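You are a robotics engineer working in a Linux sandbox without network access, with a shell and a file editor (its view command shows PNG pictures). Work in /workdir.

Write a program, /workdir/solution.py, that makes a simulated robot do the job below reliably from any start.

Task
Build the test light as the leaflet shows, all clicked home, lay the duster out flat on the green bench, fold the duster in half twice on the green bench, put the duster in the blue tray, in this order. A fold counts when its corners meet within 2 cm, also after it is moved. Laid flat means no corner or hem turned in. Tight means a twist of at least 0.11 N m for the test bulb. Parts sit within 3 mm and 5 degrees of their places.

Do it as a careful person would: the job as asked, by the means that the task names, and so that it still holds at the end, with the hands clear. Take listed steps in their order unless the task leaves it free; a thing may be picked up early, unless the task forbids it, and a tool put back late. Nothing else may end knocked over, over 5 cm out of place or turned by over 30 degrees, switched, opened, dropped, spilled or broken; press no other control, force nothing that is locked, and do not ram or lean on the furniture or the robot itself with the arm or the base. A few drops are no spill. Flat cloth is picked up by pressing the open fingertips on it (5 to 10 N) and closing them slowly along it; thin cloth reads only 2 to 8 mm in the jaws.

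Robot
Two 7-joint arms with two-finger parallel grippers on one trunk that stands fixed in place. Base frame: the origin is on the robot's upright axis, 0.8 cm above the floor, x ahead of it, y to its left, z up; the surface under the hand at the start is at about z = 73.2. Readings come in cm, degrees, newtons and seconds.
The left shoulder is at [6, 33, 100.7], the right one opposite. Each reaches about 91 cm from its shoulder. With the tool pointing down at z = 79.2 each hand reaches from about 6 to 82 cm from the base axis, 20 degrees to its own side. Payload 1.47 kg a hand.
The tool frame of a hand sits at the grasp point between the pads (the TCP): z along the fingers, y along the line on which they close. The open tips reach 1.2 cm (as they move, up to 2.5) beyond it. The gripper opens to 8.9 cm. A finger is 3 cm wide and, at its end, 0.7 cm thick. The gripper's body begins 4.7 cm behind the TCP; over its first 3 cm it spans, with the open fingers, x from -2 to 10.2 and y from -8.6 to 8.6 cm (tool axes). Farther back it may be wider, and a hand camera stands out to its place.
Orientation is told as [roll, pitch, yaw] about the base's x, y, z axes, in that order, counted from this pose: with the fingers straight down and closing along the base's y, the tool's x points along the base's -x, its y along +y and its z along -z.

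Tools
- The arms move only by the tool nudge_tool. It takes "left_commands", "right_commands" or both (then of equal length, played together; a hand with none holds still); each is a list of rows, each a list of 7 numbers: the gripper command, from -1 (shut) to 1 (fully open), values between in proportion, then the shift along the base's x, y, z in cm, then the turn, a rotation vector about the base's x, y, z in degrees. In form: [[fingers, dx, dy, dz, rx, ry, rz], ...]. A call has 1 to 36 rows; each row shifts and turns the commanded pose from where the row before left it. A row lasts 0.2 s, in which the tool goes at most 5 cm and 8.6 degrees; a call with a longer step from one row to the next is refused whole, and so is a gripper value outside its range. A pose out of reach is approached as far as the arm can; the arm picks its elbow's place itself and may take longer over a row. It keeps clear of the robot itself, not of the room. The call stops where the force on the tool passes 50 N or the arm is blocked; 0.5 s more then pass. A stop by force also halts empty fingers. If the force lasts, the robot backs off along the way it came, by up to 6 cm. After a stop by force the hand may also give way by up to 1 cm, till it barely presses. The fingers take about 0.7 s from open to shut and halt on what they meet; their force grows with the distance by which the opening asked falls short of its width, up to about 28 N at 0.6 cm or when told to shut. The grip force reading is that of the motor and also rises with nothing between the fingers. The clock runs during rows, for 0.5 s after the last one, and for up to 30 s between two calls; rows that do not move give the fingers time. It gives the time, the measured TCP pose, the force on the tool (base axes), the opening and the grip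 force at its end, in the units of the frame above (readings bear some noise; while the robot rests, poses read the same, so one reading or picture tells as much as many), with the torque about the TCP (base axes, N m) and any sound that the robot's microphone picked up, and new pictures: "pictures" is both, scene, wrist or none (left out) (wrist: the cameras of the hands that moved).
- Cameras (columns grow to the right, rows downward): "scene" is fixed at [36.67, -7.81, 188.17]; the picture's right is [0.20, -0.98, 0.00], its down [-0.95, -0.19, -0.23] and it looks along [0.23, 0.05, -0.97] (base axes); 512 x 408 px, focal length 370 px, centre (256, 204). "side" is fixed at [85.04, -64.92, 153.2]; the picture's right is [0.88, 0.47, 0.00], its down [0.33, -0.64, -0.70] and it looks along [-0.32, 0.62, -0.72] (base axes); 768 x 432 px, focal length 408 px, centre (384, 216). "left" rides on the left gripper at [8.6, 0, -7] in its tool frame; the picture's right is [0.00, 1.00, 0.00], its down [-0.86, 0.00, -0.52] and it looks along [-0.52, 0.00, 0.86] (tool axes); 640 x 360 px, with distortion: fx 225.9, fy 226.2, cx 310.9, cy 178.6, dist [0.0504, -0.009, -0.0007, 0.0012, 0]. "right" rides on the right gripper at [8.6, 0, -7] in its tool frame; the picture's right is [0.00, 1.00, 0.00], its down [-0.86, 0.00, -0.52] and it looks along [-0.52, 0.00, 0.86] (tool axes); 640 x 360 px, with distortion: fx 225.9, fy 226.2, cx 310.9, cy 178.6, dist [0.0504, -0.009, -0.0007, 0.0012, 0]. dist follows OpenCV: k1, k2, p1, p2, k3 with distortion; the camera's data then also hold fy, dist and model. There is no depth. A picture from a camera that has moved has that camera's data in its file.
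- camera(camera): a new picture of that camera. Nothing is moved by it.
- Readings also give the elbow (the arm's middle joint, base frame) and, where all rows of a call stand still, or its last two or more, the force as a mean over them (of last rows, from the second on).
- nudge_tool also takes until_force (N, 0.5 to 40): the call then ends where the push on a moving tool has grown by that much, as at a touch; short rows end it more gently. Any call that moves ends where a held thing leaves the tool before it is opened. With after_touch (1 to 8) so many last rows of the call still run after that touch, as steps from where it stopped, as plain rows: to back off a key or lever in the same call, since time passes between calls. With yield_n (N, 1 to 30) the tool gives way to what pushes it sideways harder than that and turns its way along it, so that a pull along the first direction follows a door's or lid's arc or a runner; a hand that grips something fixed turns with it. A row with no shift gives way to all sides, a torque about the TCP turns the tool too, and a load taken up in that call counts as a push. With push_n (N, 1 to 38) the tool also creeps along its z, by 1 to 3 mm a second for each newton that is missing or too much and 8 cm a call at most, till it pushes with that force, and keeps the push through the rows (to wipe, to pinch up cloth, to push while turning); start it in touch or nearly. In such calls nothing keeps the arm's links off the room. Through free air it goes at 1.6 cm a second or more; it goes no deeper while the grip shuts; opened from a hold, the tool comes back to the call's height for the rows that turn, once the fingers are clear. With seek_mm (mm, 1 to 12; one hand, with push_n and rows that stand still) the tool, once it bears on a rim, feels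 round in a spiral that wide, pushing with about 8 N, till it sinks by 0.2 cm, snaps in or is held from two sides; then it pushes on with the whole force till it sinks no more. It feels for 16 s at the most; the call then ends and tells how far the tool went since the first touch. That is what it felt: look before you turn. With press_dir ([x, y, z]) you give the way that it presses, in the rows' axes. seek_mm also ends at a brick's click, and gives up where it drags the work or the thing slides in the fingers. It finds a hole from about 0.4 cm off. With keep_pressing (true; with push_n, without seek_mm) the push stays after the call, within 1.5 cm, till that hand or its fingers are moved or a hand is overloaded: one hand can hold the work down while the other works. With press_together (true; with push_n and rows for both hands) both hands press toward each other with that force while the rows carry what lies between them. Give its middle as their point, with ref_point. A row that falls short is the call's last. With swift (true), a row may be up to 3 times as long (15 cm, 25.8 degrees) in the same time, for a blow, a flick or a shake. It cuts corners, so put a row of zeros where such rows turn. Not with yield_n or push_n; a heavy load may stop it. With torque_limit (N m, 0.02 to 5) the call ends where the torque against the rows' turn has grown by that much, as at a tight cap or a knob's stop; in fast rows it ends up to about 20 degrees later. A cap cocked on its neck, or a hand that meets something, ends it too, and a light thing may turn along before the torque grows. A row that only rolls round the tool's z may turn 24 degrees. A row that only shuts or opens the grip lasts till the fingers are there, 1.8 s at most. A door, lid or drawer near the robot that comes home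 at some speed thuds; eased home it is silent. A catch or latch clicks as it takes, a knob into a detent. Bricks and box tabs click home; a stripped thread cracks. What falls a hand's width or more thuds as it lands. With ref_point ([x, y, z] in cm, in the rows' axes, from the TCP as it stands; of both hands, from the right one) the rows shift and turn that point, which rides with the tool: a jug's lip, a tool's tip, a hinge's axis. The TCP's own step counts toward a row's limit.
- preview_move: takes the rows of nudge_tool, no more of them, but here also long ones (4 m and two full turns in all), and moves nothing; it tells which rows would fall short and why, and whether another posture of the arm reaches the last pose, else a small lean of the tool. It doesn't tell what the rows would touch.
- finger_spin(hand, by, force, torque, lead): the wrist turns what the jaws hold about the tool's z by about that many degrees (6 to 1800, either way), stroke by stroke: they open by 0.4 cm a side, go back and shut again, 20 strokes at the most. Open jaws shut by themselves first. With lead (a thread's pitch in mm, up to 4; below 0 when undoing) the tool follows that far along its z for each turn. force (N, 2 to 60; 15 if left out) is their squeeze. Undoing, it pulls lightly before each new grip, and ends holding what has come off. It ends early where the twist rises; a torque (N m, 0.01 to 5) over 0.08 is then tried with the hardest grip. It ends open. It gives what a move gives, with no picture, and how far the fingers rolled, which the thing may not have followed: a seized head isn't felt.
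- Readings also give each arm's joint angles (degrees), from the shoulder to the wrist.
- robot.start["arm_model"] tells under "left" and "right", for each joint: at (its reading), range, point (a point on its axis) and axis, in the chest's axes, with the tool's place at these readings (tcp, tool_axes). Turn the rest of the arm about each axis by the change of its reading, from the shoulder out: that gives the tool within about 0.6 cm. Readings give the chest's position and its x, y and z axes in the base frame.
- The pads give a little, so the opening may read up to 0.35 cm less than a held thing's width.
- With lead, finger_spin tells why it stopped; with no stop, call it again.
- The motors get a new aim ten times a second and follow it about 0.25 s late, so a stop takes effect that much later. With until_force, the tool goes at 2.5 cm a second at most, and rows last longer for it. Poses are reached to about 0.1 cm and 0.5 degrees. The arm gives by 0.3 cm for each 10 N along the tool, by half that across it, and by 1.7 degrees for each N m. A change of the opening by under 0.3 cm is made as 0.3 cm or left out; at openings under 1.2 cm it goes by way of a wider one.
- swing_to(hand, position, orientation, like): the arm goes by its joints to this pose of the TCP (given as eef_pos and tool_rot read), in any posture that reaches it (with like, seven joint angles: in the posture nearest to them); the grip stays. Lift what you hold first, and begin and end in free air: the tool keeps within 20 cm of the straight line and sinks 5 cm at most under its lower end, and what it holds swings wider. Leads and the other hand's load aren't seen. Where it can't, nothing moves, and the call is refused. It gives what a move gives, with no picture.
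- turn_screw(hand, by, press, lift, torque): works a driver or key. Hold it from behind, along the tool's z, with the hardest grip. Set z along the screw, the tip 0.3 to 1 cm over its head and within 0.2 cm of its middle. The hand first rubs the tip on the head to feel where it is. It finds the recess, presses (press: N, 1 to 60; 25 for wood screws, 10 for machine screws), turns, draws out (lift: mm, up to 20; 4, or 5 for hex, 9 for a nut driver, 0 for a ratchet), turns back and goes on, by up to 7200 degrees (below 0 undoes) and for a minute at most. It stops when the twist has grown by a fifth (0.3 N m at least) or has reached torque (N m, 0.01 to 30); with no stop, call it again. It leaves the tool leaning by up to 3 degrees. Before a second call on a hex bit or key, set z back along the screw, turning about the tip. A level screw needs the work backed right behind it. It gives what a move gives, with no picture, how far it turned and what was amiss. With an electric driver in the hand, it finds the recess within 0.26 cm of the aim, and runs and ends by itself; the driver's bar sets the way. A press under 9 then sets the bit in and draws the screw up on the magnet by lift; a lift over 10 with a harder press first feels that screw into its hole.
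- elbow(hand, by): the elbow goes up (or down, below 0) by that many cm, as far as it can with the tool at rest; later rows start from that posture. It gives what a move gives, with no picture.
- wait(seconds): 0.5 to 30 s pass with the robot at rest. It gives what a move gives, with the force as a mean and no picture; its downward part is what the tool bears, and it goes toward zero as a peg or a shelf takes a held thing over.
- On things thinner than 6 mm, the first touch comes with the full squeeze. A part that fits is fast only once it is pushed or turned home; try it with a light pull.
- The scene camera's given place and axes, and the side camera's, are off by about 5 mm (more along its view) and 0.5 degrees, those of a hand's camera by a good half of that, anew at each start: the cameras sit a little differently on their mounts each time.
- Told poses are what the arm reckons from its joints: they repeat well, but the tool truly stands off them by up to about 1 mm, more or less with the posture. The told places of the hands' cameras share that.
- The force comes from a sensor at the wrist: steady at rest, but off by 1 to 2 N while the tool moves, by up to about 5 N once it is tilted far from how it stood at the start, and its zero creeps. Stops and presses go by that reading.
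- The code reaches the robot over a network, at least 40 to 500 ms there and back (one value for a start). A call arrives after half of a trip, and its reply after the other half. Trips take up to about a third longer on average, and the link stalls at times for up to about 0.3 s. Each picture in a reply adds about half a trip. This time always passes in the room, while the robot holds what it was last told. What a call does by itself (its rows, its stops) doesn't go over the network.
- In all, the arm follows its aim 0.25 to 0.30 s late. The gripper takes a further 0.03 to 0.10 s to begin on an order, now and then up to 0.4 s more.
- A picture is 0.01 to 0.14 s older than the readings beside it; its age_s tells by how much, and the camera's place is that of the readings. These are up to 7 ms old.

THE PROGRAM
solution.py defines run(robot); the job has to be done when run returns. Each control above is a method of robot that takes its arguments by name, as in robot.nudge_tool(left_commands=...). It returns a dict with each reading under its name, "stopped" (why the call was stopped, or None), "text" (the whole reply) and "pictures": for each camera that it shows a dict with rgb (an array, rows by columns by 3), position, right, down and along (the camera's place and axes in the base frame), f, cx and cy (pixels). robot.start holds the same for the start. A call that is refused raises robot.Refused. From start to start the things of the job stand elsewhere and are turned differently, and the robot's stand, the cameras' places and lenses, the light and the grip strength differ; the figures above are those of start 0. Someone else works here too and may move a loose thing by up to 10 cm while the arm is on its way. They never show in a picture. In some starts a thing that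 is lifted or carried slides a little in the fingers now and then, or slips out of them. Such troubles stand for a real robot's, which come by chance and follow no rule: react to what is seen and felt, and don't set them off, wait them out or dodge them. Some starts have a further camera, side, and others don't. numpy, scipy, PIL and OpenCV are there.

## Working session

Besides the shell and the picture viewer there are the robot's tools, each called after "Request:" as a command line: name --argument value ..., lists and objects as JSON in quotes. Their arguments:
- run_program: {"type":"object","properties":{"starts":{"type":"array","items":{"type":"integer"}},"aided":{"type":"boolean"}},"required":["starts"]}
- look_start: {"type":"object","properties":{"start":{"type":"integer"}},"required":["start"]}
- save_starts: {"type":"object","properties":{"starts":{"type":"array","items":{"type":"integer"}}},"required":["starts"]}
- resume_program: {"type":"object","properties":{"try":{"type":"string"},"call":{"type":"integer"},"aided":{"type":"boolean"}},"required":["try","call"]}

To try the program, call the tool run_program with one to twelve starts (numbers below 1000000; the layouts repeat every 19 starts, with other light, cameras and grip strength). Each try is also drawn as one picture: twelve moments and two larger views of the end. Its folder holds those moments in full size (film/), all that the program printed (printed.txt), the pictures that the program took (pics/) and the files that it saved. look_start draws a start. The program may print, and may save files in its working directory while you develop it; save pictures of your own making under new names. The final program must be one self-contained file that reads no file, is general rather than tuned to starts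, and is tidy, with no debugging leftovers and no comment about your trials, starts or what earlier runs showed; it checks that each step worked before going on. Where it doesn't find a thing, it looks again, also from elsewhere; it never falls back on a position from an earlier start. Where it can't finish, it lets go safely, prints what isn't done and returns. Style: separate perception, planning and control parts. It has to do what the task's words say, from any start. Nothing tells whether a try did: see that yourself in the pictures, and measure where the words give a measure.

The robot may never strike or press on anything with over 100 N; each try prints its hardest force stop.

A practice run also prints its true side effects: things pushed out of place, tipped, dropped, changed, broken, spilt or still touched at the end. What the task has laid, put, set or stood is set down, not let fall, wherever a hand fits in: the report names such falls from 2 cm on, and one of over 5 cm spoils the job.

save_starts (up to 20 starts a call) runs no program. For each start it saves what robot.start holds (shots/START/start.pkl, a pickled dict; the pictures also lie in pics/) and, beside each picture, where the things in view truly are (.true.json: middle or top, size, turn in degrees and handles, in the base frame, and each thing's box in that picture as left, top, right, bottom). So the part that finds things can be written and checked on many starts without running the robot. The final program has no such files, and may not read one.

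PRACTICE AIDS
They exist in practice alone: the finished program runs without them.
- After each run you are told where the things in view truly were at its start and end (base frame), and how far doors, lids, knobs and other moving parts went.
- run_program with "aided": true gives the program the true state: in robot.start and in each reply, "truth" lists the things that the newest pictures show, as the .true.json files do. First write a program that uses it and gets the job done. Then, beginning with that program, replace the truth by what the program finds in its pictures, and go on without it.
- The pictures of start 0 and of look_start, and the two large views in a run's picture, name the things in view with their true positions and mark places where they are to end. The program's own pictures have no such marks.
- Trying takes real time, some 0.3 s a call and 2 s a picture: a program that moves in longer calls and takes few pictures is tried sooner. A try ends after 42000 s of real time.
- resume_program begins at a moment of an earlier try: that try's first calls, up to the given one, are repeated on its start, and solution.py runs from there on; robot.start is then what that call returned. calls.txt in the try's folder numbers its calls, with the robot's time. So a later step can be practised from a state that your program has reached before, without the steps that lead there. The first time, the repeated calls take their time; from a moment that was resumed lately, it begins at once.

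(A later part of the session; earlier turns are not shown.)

View /workdir/view/a.png

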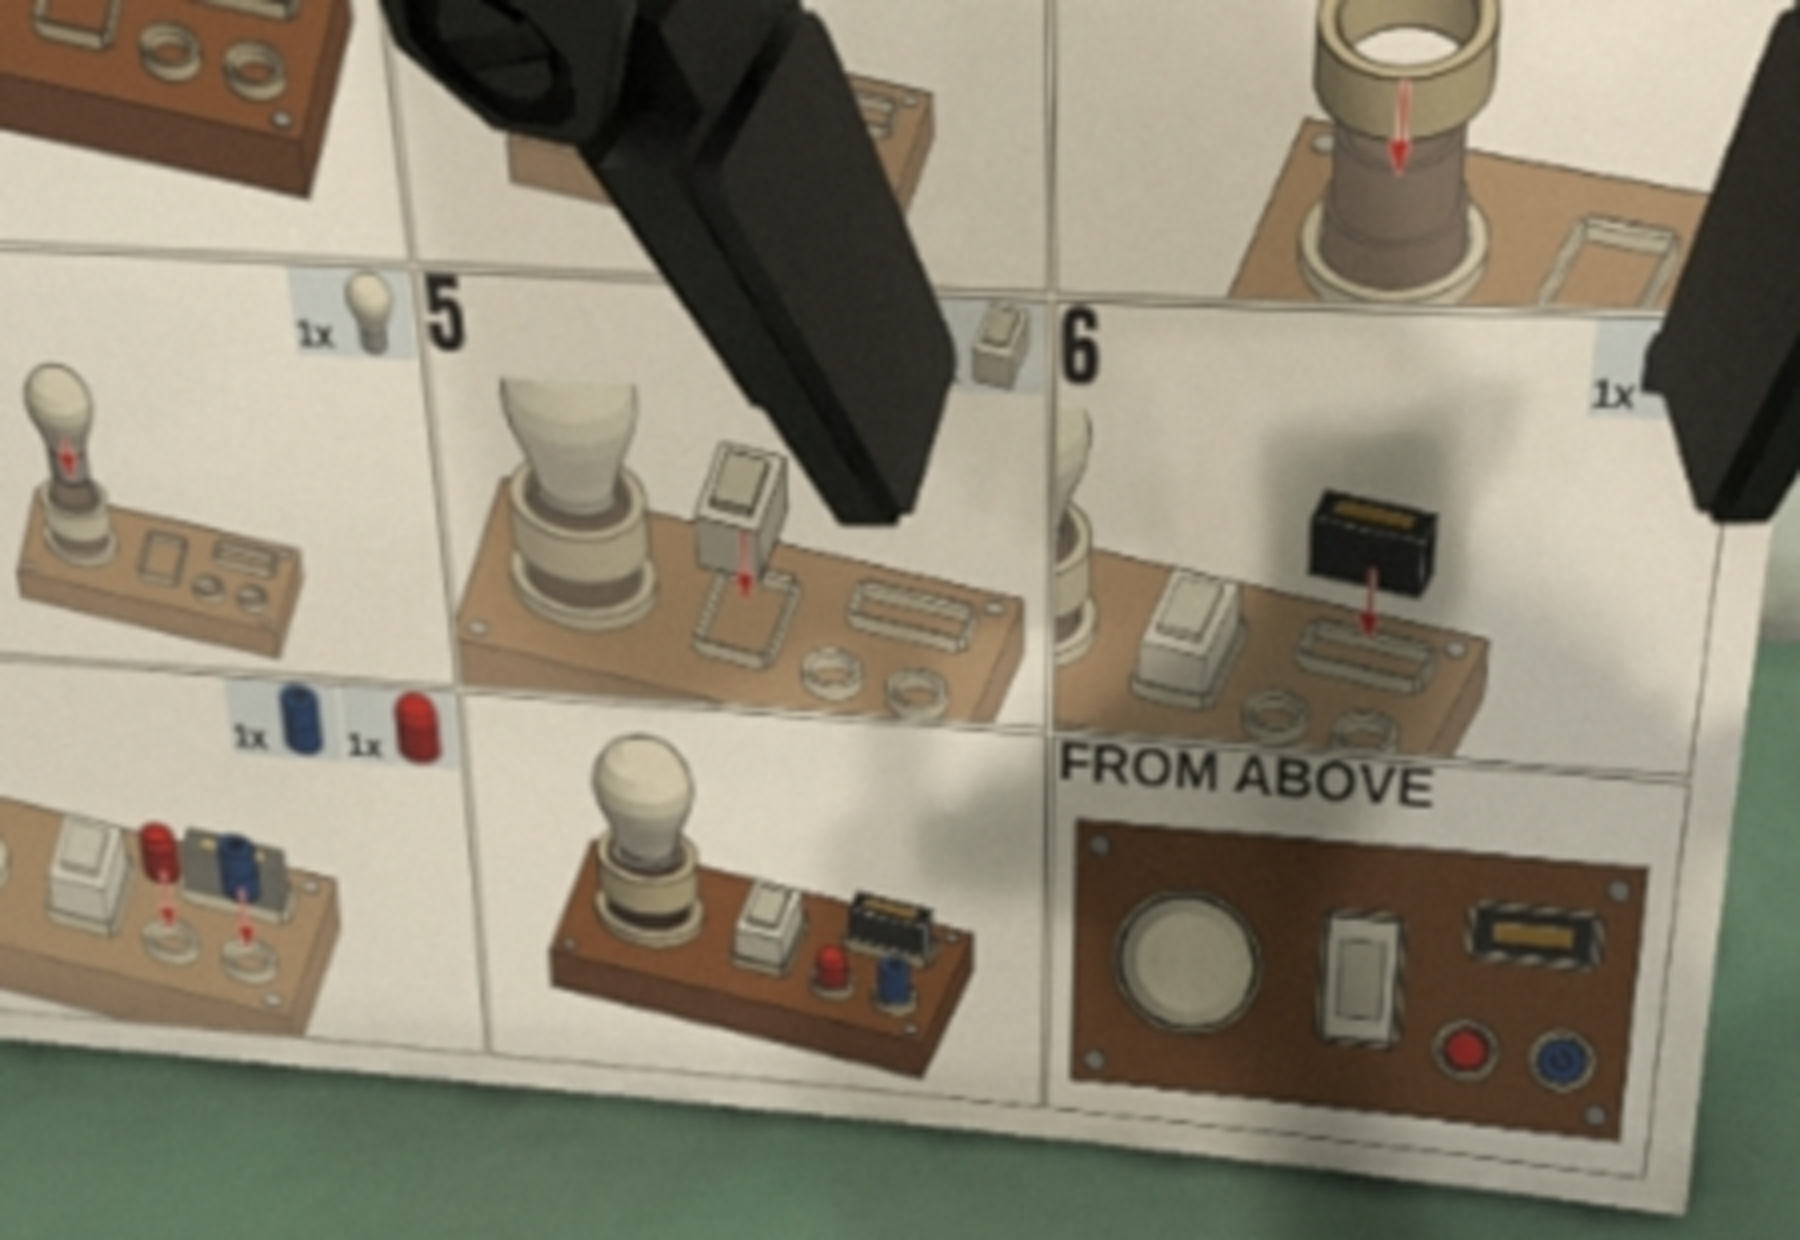

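View /workdir/view/b.png

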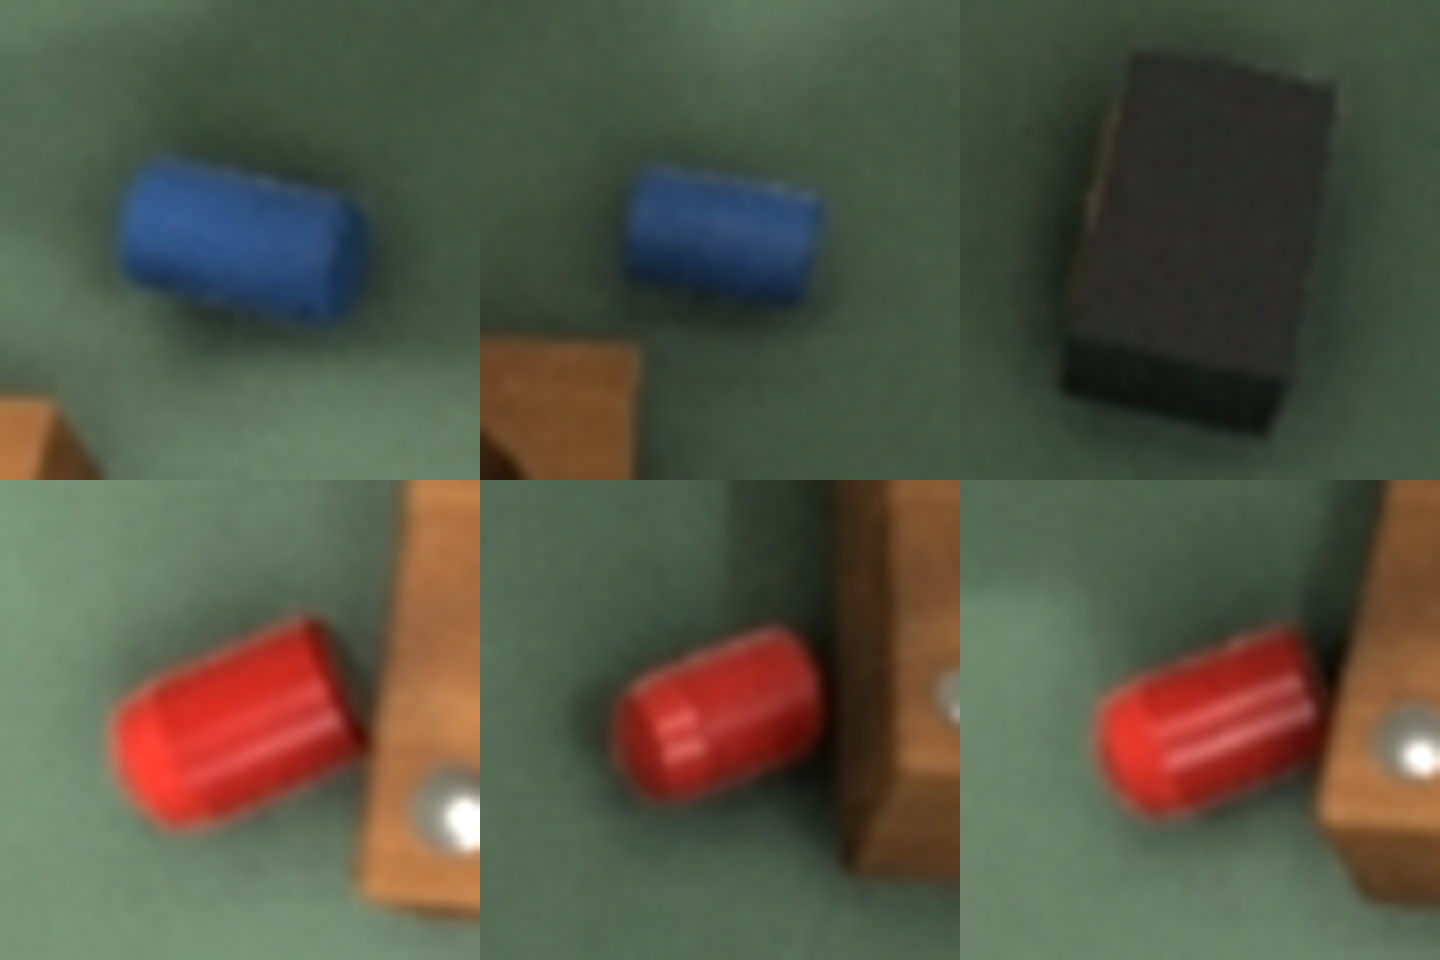

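```bash
cd /workdir && cat dev/base0.py > solution.py; cat >> solution.py <<'E'
def dus(r):
    for t in r.get('truth',[]):
        if t['name']=='duster': return {k:t[k] for k in ('own_corners','lies_open','top_z')}
def run(robot):
    t0=time.time()
    b=B(robot); h='left'
    def log(tag):
        s=b.s; print(tag,'real %.0f'%(time.time()-t0),'clock',s['clock'],s[h+'_eef_pos'],s[h+'_tool_rot'],s[h+'_wrist_force'],s[h+'_gripper_width'],s[h+'_grasp_force'],s['stopped'])
    for g in (1,0.5,0,-0.5,-1):
        b.go(h,[46,25,77.5],rpy2R([0,0,0]),g); log('above')
        b.go(h,[46,25,73.8],step=0.2,until_force=3); log('touch')
        b.s=robot.wait(seconds=0.5); log('wait')
        b.go(h,[46,25,77.5])
    print(b.s['text'])
    b.go(h,[50,25,86])
    b.go(h,[69.2,26.5,84],g=0); log('above')
    b.go(h,[69.2,26.5,77.5],pictures='wrist')
    b.go(h,[69.2,26.5,74],step=0.3,until_force=4); log('touch')
    rows=[[g,0,0,0,0,0,0] for g in np.linspace(0,-1,8)]
    b.s=robot.nudge_tool(left_commands=rows,push_n=6,pictures='wrist'); b.g[h]=-1; log('pinch'); print(b.s['text'])
    b.go(h,[66,24,85],step=2,pictures='wrist'); log('lift')
    b.go(h,[60,20,112],step=3); log('lift')
    r=robot.camera(camera='side'); print(dus(r)); log('pic')
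    b.go('right',[50,-15,100],rpy2R([0,-60,60]),pictures='wrist'); print(dus(b.s)); log('pic')
    b.go('right',[50,-10,115],rpy2R([0,-70,60]),pictures='wrist'); log('pic')
    b.go(h,None,rpy2R([0,0,70]));robot.camera(camera='right')
    b.go(h,None,rpy2R([0,0,160]));robot.camera(camera='right')
    b.go('right',[42,-20,108],rpy2R([0,0,0]))
    b.go(h,[72,22,108],rpy2R([0,0,0]))
    b.go(h,[46,22,78],step=2); log('laid')
    b.go(h,g=0.3)
    b.go(h,[40,30,100],pictures='both'); print(dus(b.s)); log('end')
E
```

```text
(no output)
```

Request:
run_program --starts '[0]' --aided true

```text
start 0: the program ran to its end; ended at 73 s after 39 calls; force stops 0; side effects: none; picture: runs/003_start0/film.png
truly, at the start (base frame, cm): skirt ring middle [49.9, 7.2, 74.1], turned -20.0 degrees; bulb holder middle [47.7, -13.7, 75.2], turned -111.0 degrees; test bulb middle [46.7, -5.9, 75.1], turned -150.0 degrees; switch module middle [41.1, -17.2, 74.4], turned -87.0 degrees; fuse bridge middle [73.8, -14.7, 73.9], turned 166.0 degrees; pilot neon middle [56.5, 2.7, 73.9], turned -66.0 degrees; probe terminal middle [74.8, -7.2, 73.9], turned -104.0 degrees; duster middle [63.7, 20.2, 75.1], its own corners [[54.6, 23.7, 73.3], [59.8, 17.1, 73.3], [67.5, 6.4, 74.4], [69.7, 28.3, 73.3]], 32% lying open; green bench top [69.8, -27.5, 73.2], turned -94.0 degrees; blue tray top [60.3, 47.0, 73.6], turned -94.0 degrees; solder reel middle [55.4, -38.4, 77.5], turned -94.0 degrees; folded beige shorts middle [52.0, -40.7, 75.6], turned -93.0 degrees; folded beige shorts middle [50.0, -42.1, 74.0], turned -96.0 degrees; red tape middle [48.3, -46.4, 77.4], turned -94.0 degrees
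truly, at the end (base frame, cm): skirt ring middle [49.9, 7.2, 74.1], turned -20.0 degrees; bulb holder middle [47.7, -13.7, 75.2], turned -111.0 degrees; test bulb middle [46.7, -5.9, 75.1], turned -150.0 degrees; switch module middle [41.1, -17.2, 74.4], turned -87.0 degrees; fuse bridge middle [73.8, -14.7, 73.9], turned 166.0 degrees; pilot neon middle [56.5, 2.7, 73.9], turned -66.0 degrees; probe terminal middle [74.8, -7.2, 73.9], turned -104.0 degrees; duster middle [59.0, 21.0, 74.3], its own corners [[54.4, 19.6, 73.3], [70.7, 22.4, 73.6], [68.5, 20.4, 73.8], [45.2, 22.9, 74.4]], 39% lying open; green bench top [69.8, -27.5, 73.2], turned -94.0 degrees; blue tray top [60.3, 47.0, 73.6], turned -94.0 degrees; blue tray middle [60.3, 47.0, 74.6], turned -94.0 degrees; solder reel middle [55.4, -38.4, 77.5], turned -94.0 degrees; folded beige shorts middle [52.0, -40.7, 75.6], turned -93.0 degrees; folded beige shorts middle [50.0, -42.1, 74.0], turned -96.0 degrees; red tape middle [48.3, -46.4, 77.4], turned -94.0 degrees
 line, as far along as the tool got
touch real 38 clock 39.4 [69.22, 26.5, 75.66] [-0.3, 0.0, -0.3] [0.0, 0.1, 0.4] 4.39 0.1 stopped in row 8 (left hand): the force on the tool changed by as much as was asked; the commanded pose now lies on the row's line, as far along as the tool got
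pinch real 56 clock 43.0 [69.37, 26.33, 75.76] [-0.1, -0.3, 0.1] [0.2, -1.3, 5.4] 0.2 27.5 None
clock: 43.0
left_eef_pos: [69.37, 26.33, 75.76]
left_tool_rot: [-0.1, -0.3, 0.1]
left_wrist_force: [0.2, -1.3, 5.4]
left_mean force: [-0.14, -0.99, 5.83]
left_ft_torque: [-0.01, 0.06, 0.01]
left_gripper_width: 0.2
left_grasp_force: 27.5
left_joint angles: [153.1, -59.4, -132.0, 81.1, -47.3, 60.3, -149.4]
left_elbow: [31.8, 41.81, 112.61]
right_eef_pos: [42.05, -19.33, 108.04]
right_tool_rot: [0.0, 0.0, 0.0]
right_wrist_force: [-0.1, 0.1, -0.1]
right_mean force: [-0.07, 0.07, -0.18]
right_ft_torque: [-0.02, -0.01, 0.0]
right_gripper_width: 8.88
right_grasp_force: 0.2
right_joint angles: [92.8, -36.4, -52.1, 115.0, -28.0, 89.5, -132.8]
right_elbow: [10.91, -47.61, 126.2]
left joints allow a turn about the tool's z of: [30.0, -340.0]
chest position: [-0.01, -0.0, 100.68]
chest axes: [[1.0, 0.0, 0.0001], [0.0, 1.0, 0.0001], [-0.0001, -0.0001, 1.0]]
lift real 66 clock 44.9 [65.84, 24.16, 84.48] [-0.1, -0.1, 0.1] [-0.1, -0.3, -0.3] 0.2 28.2 None
lift real 80 clock 47.6 [60.1, 20.02, 111.99] [-0.1, -0.1, 0.2] [0.3, -0.1, -0.6] 0.2 27.9 None
{'own_corners': [[54.1, 25.6, 88.0], [60.2, 22.3, 75.4], [61.8, 17.3, 86.7], [61.0, 20.0, 109.6]], 'lies_open': 0.14, 'top_z': 110.4}
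pic real 82 clock 47.6 [60.1, 20.02, 111.99] [-0.1, -0.1, 0.2] [0.3, -0.1, -0.6] 0.2 27.9 None
{'own_corners': [[54.7, 25.9, 88.0], [62.4, 20.2, 75.4], [61.7, 17.5, 86.7], [61.0, 20.0, 109.6]], 'lies_open': 0.13, 'top_z': 110.4}
pic real 95 clock 50.7 [60.06, 20.03, 112.04] [-0.1, -0.2, 0.2] [0.0, -0.3, -0.1] 0.2 28.2 None
pic real 103 clock 52.3 [60.06, 19.99, 112.04] [-0.1, -0.2, 0.2] [0.0, -0.2, -0.3] 0.2 28.1 None
laid real 186 clock 69.8 [45.87, 21.96, 77.97] [-0.5, -0.2, 48.1] [0.2, -0.1, 0.0] 0.2 28.3 None
STOP stopped in row 4 (left hand): the arm was blocked; the commanded pose is now the measured one
{'own_corners': [[54.4, 19.6, 73.3], [70.7, 22.4, 73.6], [68.5, 20.4, 73.8], [45.2, 22.9, 74.4]], 'lies_open': 0.39, 'top_z': 76.6}
end real 193 clock 73.1 [44.0, 24.69, 85.57] [-1.2, -0.6, 48.0] [0.2, -0.3, 0.0] 5.84 0.0 stopped in row 4 (left hand): the arm was blocked; the commanded pose is now the measured one
```

```bash
cd /workdir; grep -E "real|STOP" runs/003_start0/printed.txt | cut -c1-150; ls runs/003_start0/pics/*.png; python3 dev/mont.py view/a.png 3 0.85 $(ls runs/003_start0/pics/*.png | tail -n +5)
```

```text
above real 2 clock 2.3 [45.96, 24.99, 77.51] [0.1, 0.2, 0.1] [0.3, -0.2, -0.4] 8.88 0.1 None
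STOP stopped in row 17 (left hand): the force on the tool changed by as much as was asked; the commanded pose now lies on the row's line, as far along
touch real 5 clock 6.4 [46.0, 25.01, 74.42] [0.0, 0.0, 0.1] [0.3, -0.1, 0.5] 8.88 0.6 stopped in row 17 (left hand): the force on the tool changed by 
wait real 6 clock 7.5 [45.98, 25.0, 74.42] [0.0, 0.0, 0.1] [-0.2, -0.3, 0.5] 8.88 0.1 None
above real 7 clock 9.1 [46.01, 24.92, 77.51] [0.1, 0.0, 0.1] [0.2, -0.3, -0.3] 6.68 0.1 None
STOP stopped in row 14 (left hand): the force on the tool changed by as much as was asked; the commanded pose now lies on the row's line, as far along
touch real 10 clock 12.6 [46.03, 24.93, 75.16] [0.0, 0.0, 0.1] [0.0, 0.0, 0.4] 6.68 0.0 stopped in row 14 (left hand): the force on the tool changed b
wait real 11 clock 13.7 [46.03, 24.94, 75.16] [0.0, 0.0, 0.1] [0.0, -0.2, 0.1] 6.68 0.1 None
above real 13 clock 16.0 [46.02, 24.96, 77.42] [0.1, -0.1, 0.1] [0.0, -0.2, -0.2] 4.39 0.0 None
STOP stopped in row 12 (left hand): the force on the tool changed by as much as was asked; the commanded pose now lies on the row's line, as far along
touch real 15 clock 19.0 [46.02, 24.93, 75.57] [0.0, 0.0, 0.1] [0.2, 0.1, 0.3] 4.39 0.1 stopped in row 12 (left hand): the force on the tool changed b
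wait real 16 clock 20.1 [45.99, 25.03, 75.56] [0.1, 0.0, 0.1] [0.0, -0.2, -0.3] 4.39 0.0 None
above real 18 clock 22.2 [46.02, 24.95, 77.54] [-0.4, 0.2, -0.2] [0.0, 0.1, -0.2] 2.2 0.1 None
STOP stopped in row 11 (left hand): the force on the tool changed by as much as was asked; the commanded pose now lies on the row's line, as far along
touch real 20 clock 24.9 [46.03, 25.07, 75.74] [-0.3, 0.2, -0.2] [0.1, 0.0, -0.1] 2.2 0.0 stopped in row 11 (left hand): the force on the tool changed
wait real 21 clock 26.1 [46.04, 25.06, 75.75] [-0.4, 0.2, -0.2] [0.1, 0.0, 0.0] 2.2 0.0 None
above real 23 clock 28.3 [46.1, 24.97, 77.53] [-0.4, 0.2, -0.2] [0.0, 0.1, -0.1] 0.0 22.7 None
STOP stopped in row 11 (left hand): the force on the tool changed by as much as was asked; the commanded pose now lies on the row's line, as far along
touch real 25 clock 31.2 [46.0, 25.1, 75.65] [0.1, 0.2, -0.2] [-0.1, -0.1, 0.4] 0.0 23.0 stopped in row 11 (left hand): the force on the tool changed 
wait real 26 clock 32.3 [46.02, 25.0, 75.64] [0.1, 0.2, -0.2] [0.0, -0.2, -0.1] 0.0 22.6 None
above real 29 clock 35.9 [69.17, 26.48, 83.99] [-0.3, 0.2, -0.3] [-0.1, -0.5, 0.3] 4.39 0.0 None
STOP stopped in row 8 (left hand): the force on the tool changed by as much as was asked; the commanded pose now lies on the row's line, as far along 
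touch real 38 clock 39.4 [69.22, 26.5, 75.66] [-0.3, 0.0, -0.3] [0.0, 0.1, 0.4] 4.39 0.1 stopped in row 8 (left hand): the force on the tool changed b
pinch real 56 clock 43.0 [69.37, 26.33, 75.76] [-0.1, -0.3, 0.1] [0.2, -1.3, 5.4] 0.2 27.5 None
lift real 66 clock 44.9 [65.84, 24.16, 84.48] [-0.1, -0.1, 0.1] [-0.1, -0.3, -0.3] 0.2 28.2 None
lift real 80 clock 47.6 [60.1, 20.02, 111.99] [-0.1, -0.1, 0.2] [0.3, -0.1, -0.6] 0.2 27.9 None
pic real 82 clock 47.6 [60.1, 20.02, 111.99] [-0.1, -0.1, 0.2] [0.3, -0.1, -0.6] 0.2 27.9 None
pic real 95 clock 50.7 [60.06, 20.03, 112.04] [-0.1, -0.2, 0.2] [0.0, -0.3, -0.1] 0.2 28.2 None
pic real 103 clock 52.3 [60.06, 19.99, 112.04] [-0.1, -0.2, 0.2] [0.0, -0.2, -0.3] 0.2 28.1 None
laid real 186 clock 69.8 [45.87, 21.96, 77.97] [-0.5, -0.2, 48.1] [0.2, -0.1, 0.0] 0.2 28.3 None
STOP stopped in row 4 (left hand): the arm was blocked; the commanded pose is now the measured one
end real 193 clock 73.1 [44.0, 24.69, 85.57] [-1.2, -0.6, 48.0] [0.2, -0.3, 0.0] 5.84 0.0 stopped in row 4 (left hand): the arm was blocked; the comma
runs/003_start0/pics/000_left.png
runs/003_start0/pics/000_right.png
runs/003_start0/pics/000_scene.png
runs/003_start0/pics/000_side.png
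runs/003_start0/pics/028_left.png
runs/003_start0/pics/031_left.png
runs/003_start0/pics/033_left.png
runs/003_start0/pics/035_side.png
runs/003_start0/pics/036_right.png
runs/003_start0/pics/038_right.png
runs/003_start0/pics/040_right.png
runs/003_start0/pics/043_right.png
runs/003_start0/pics/050_left.png
runs/003_start0/pics/050_scene.png
```

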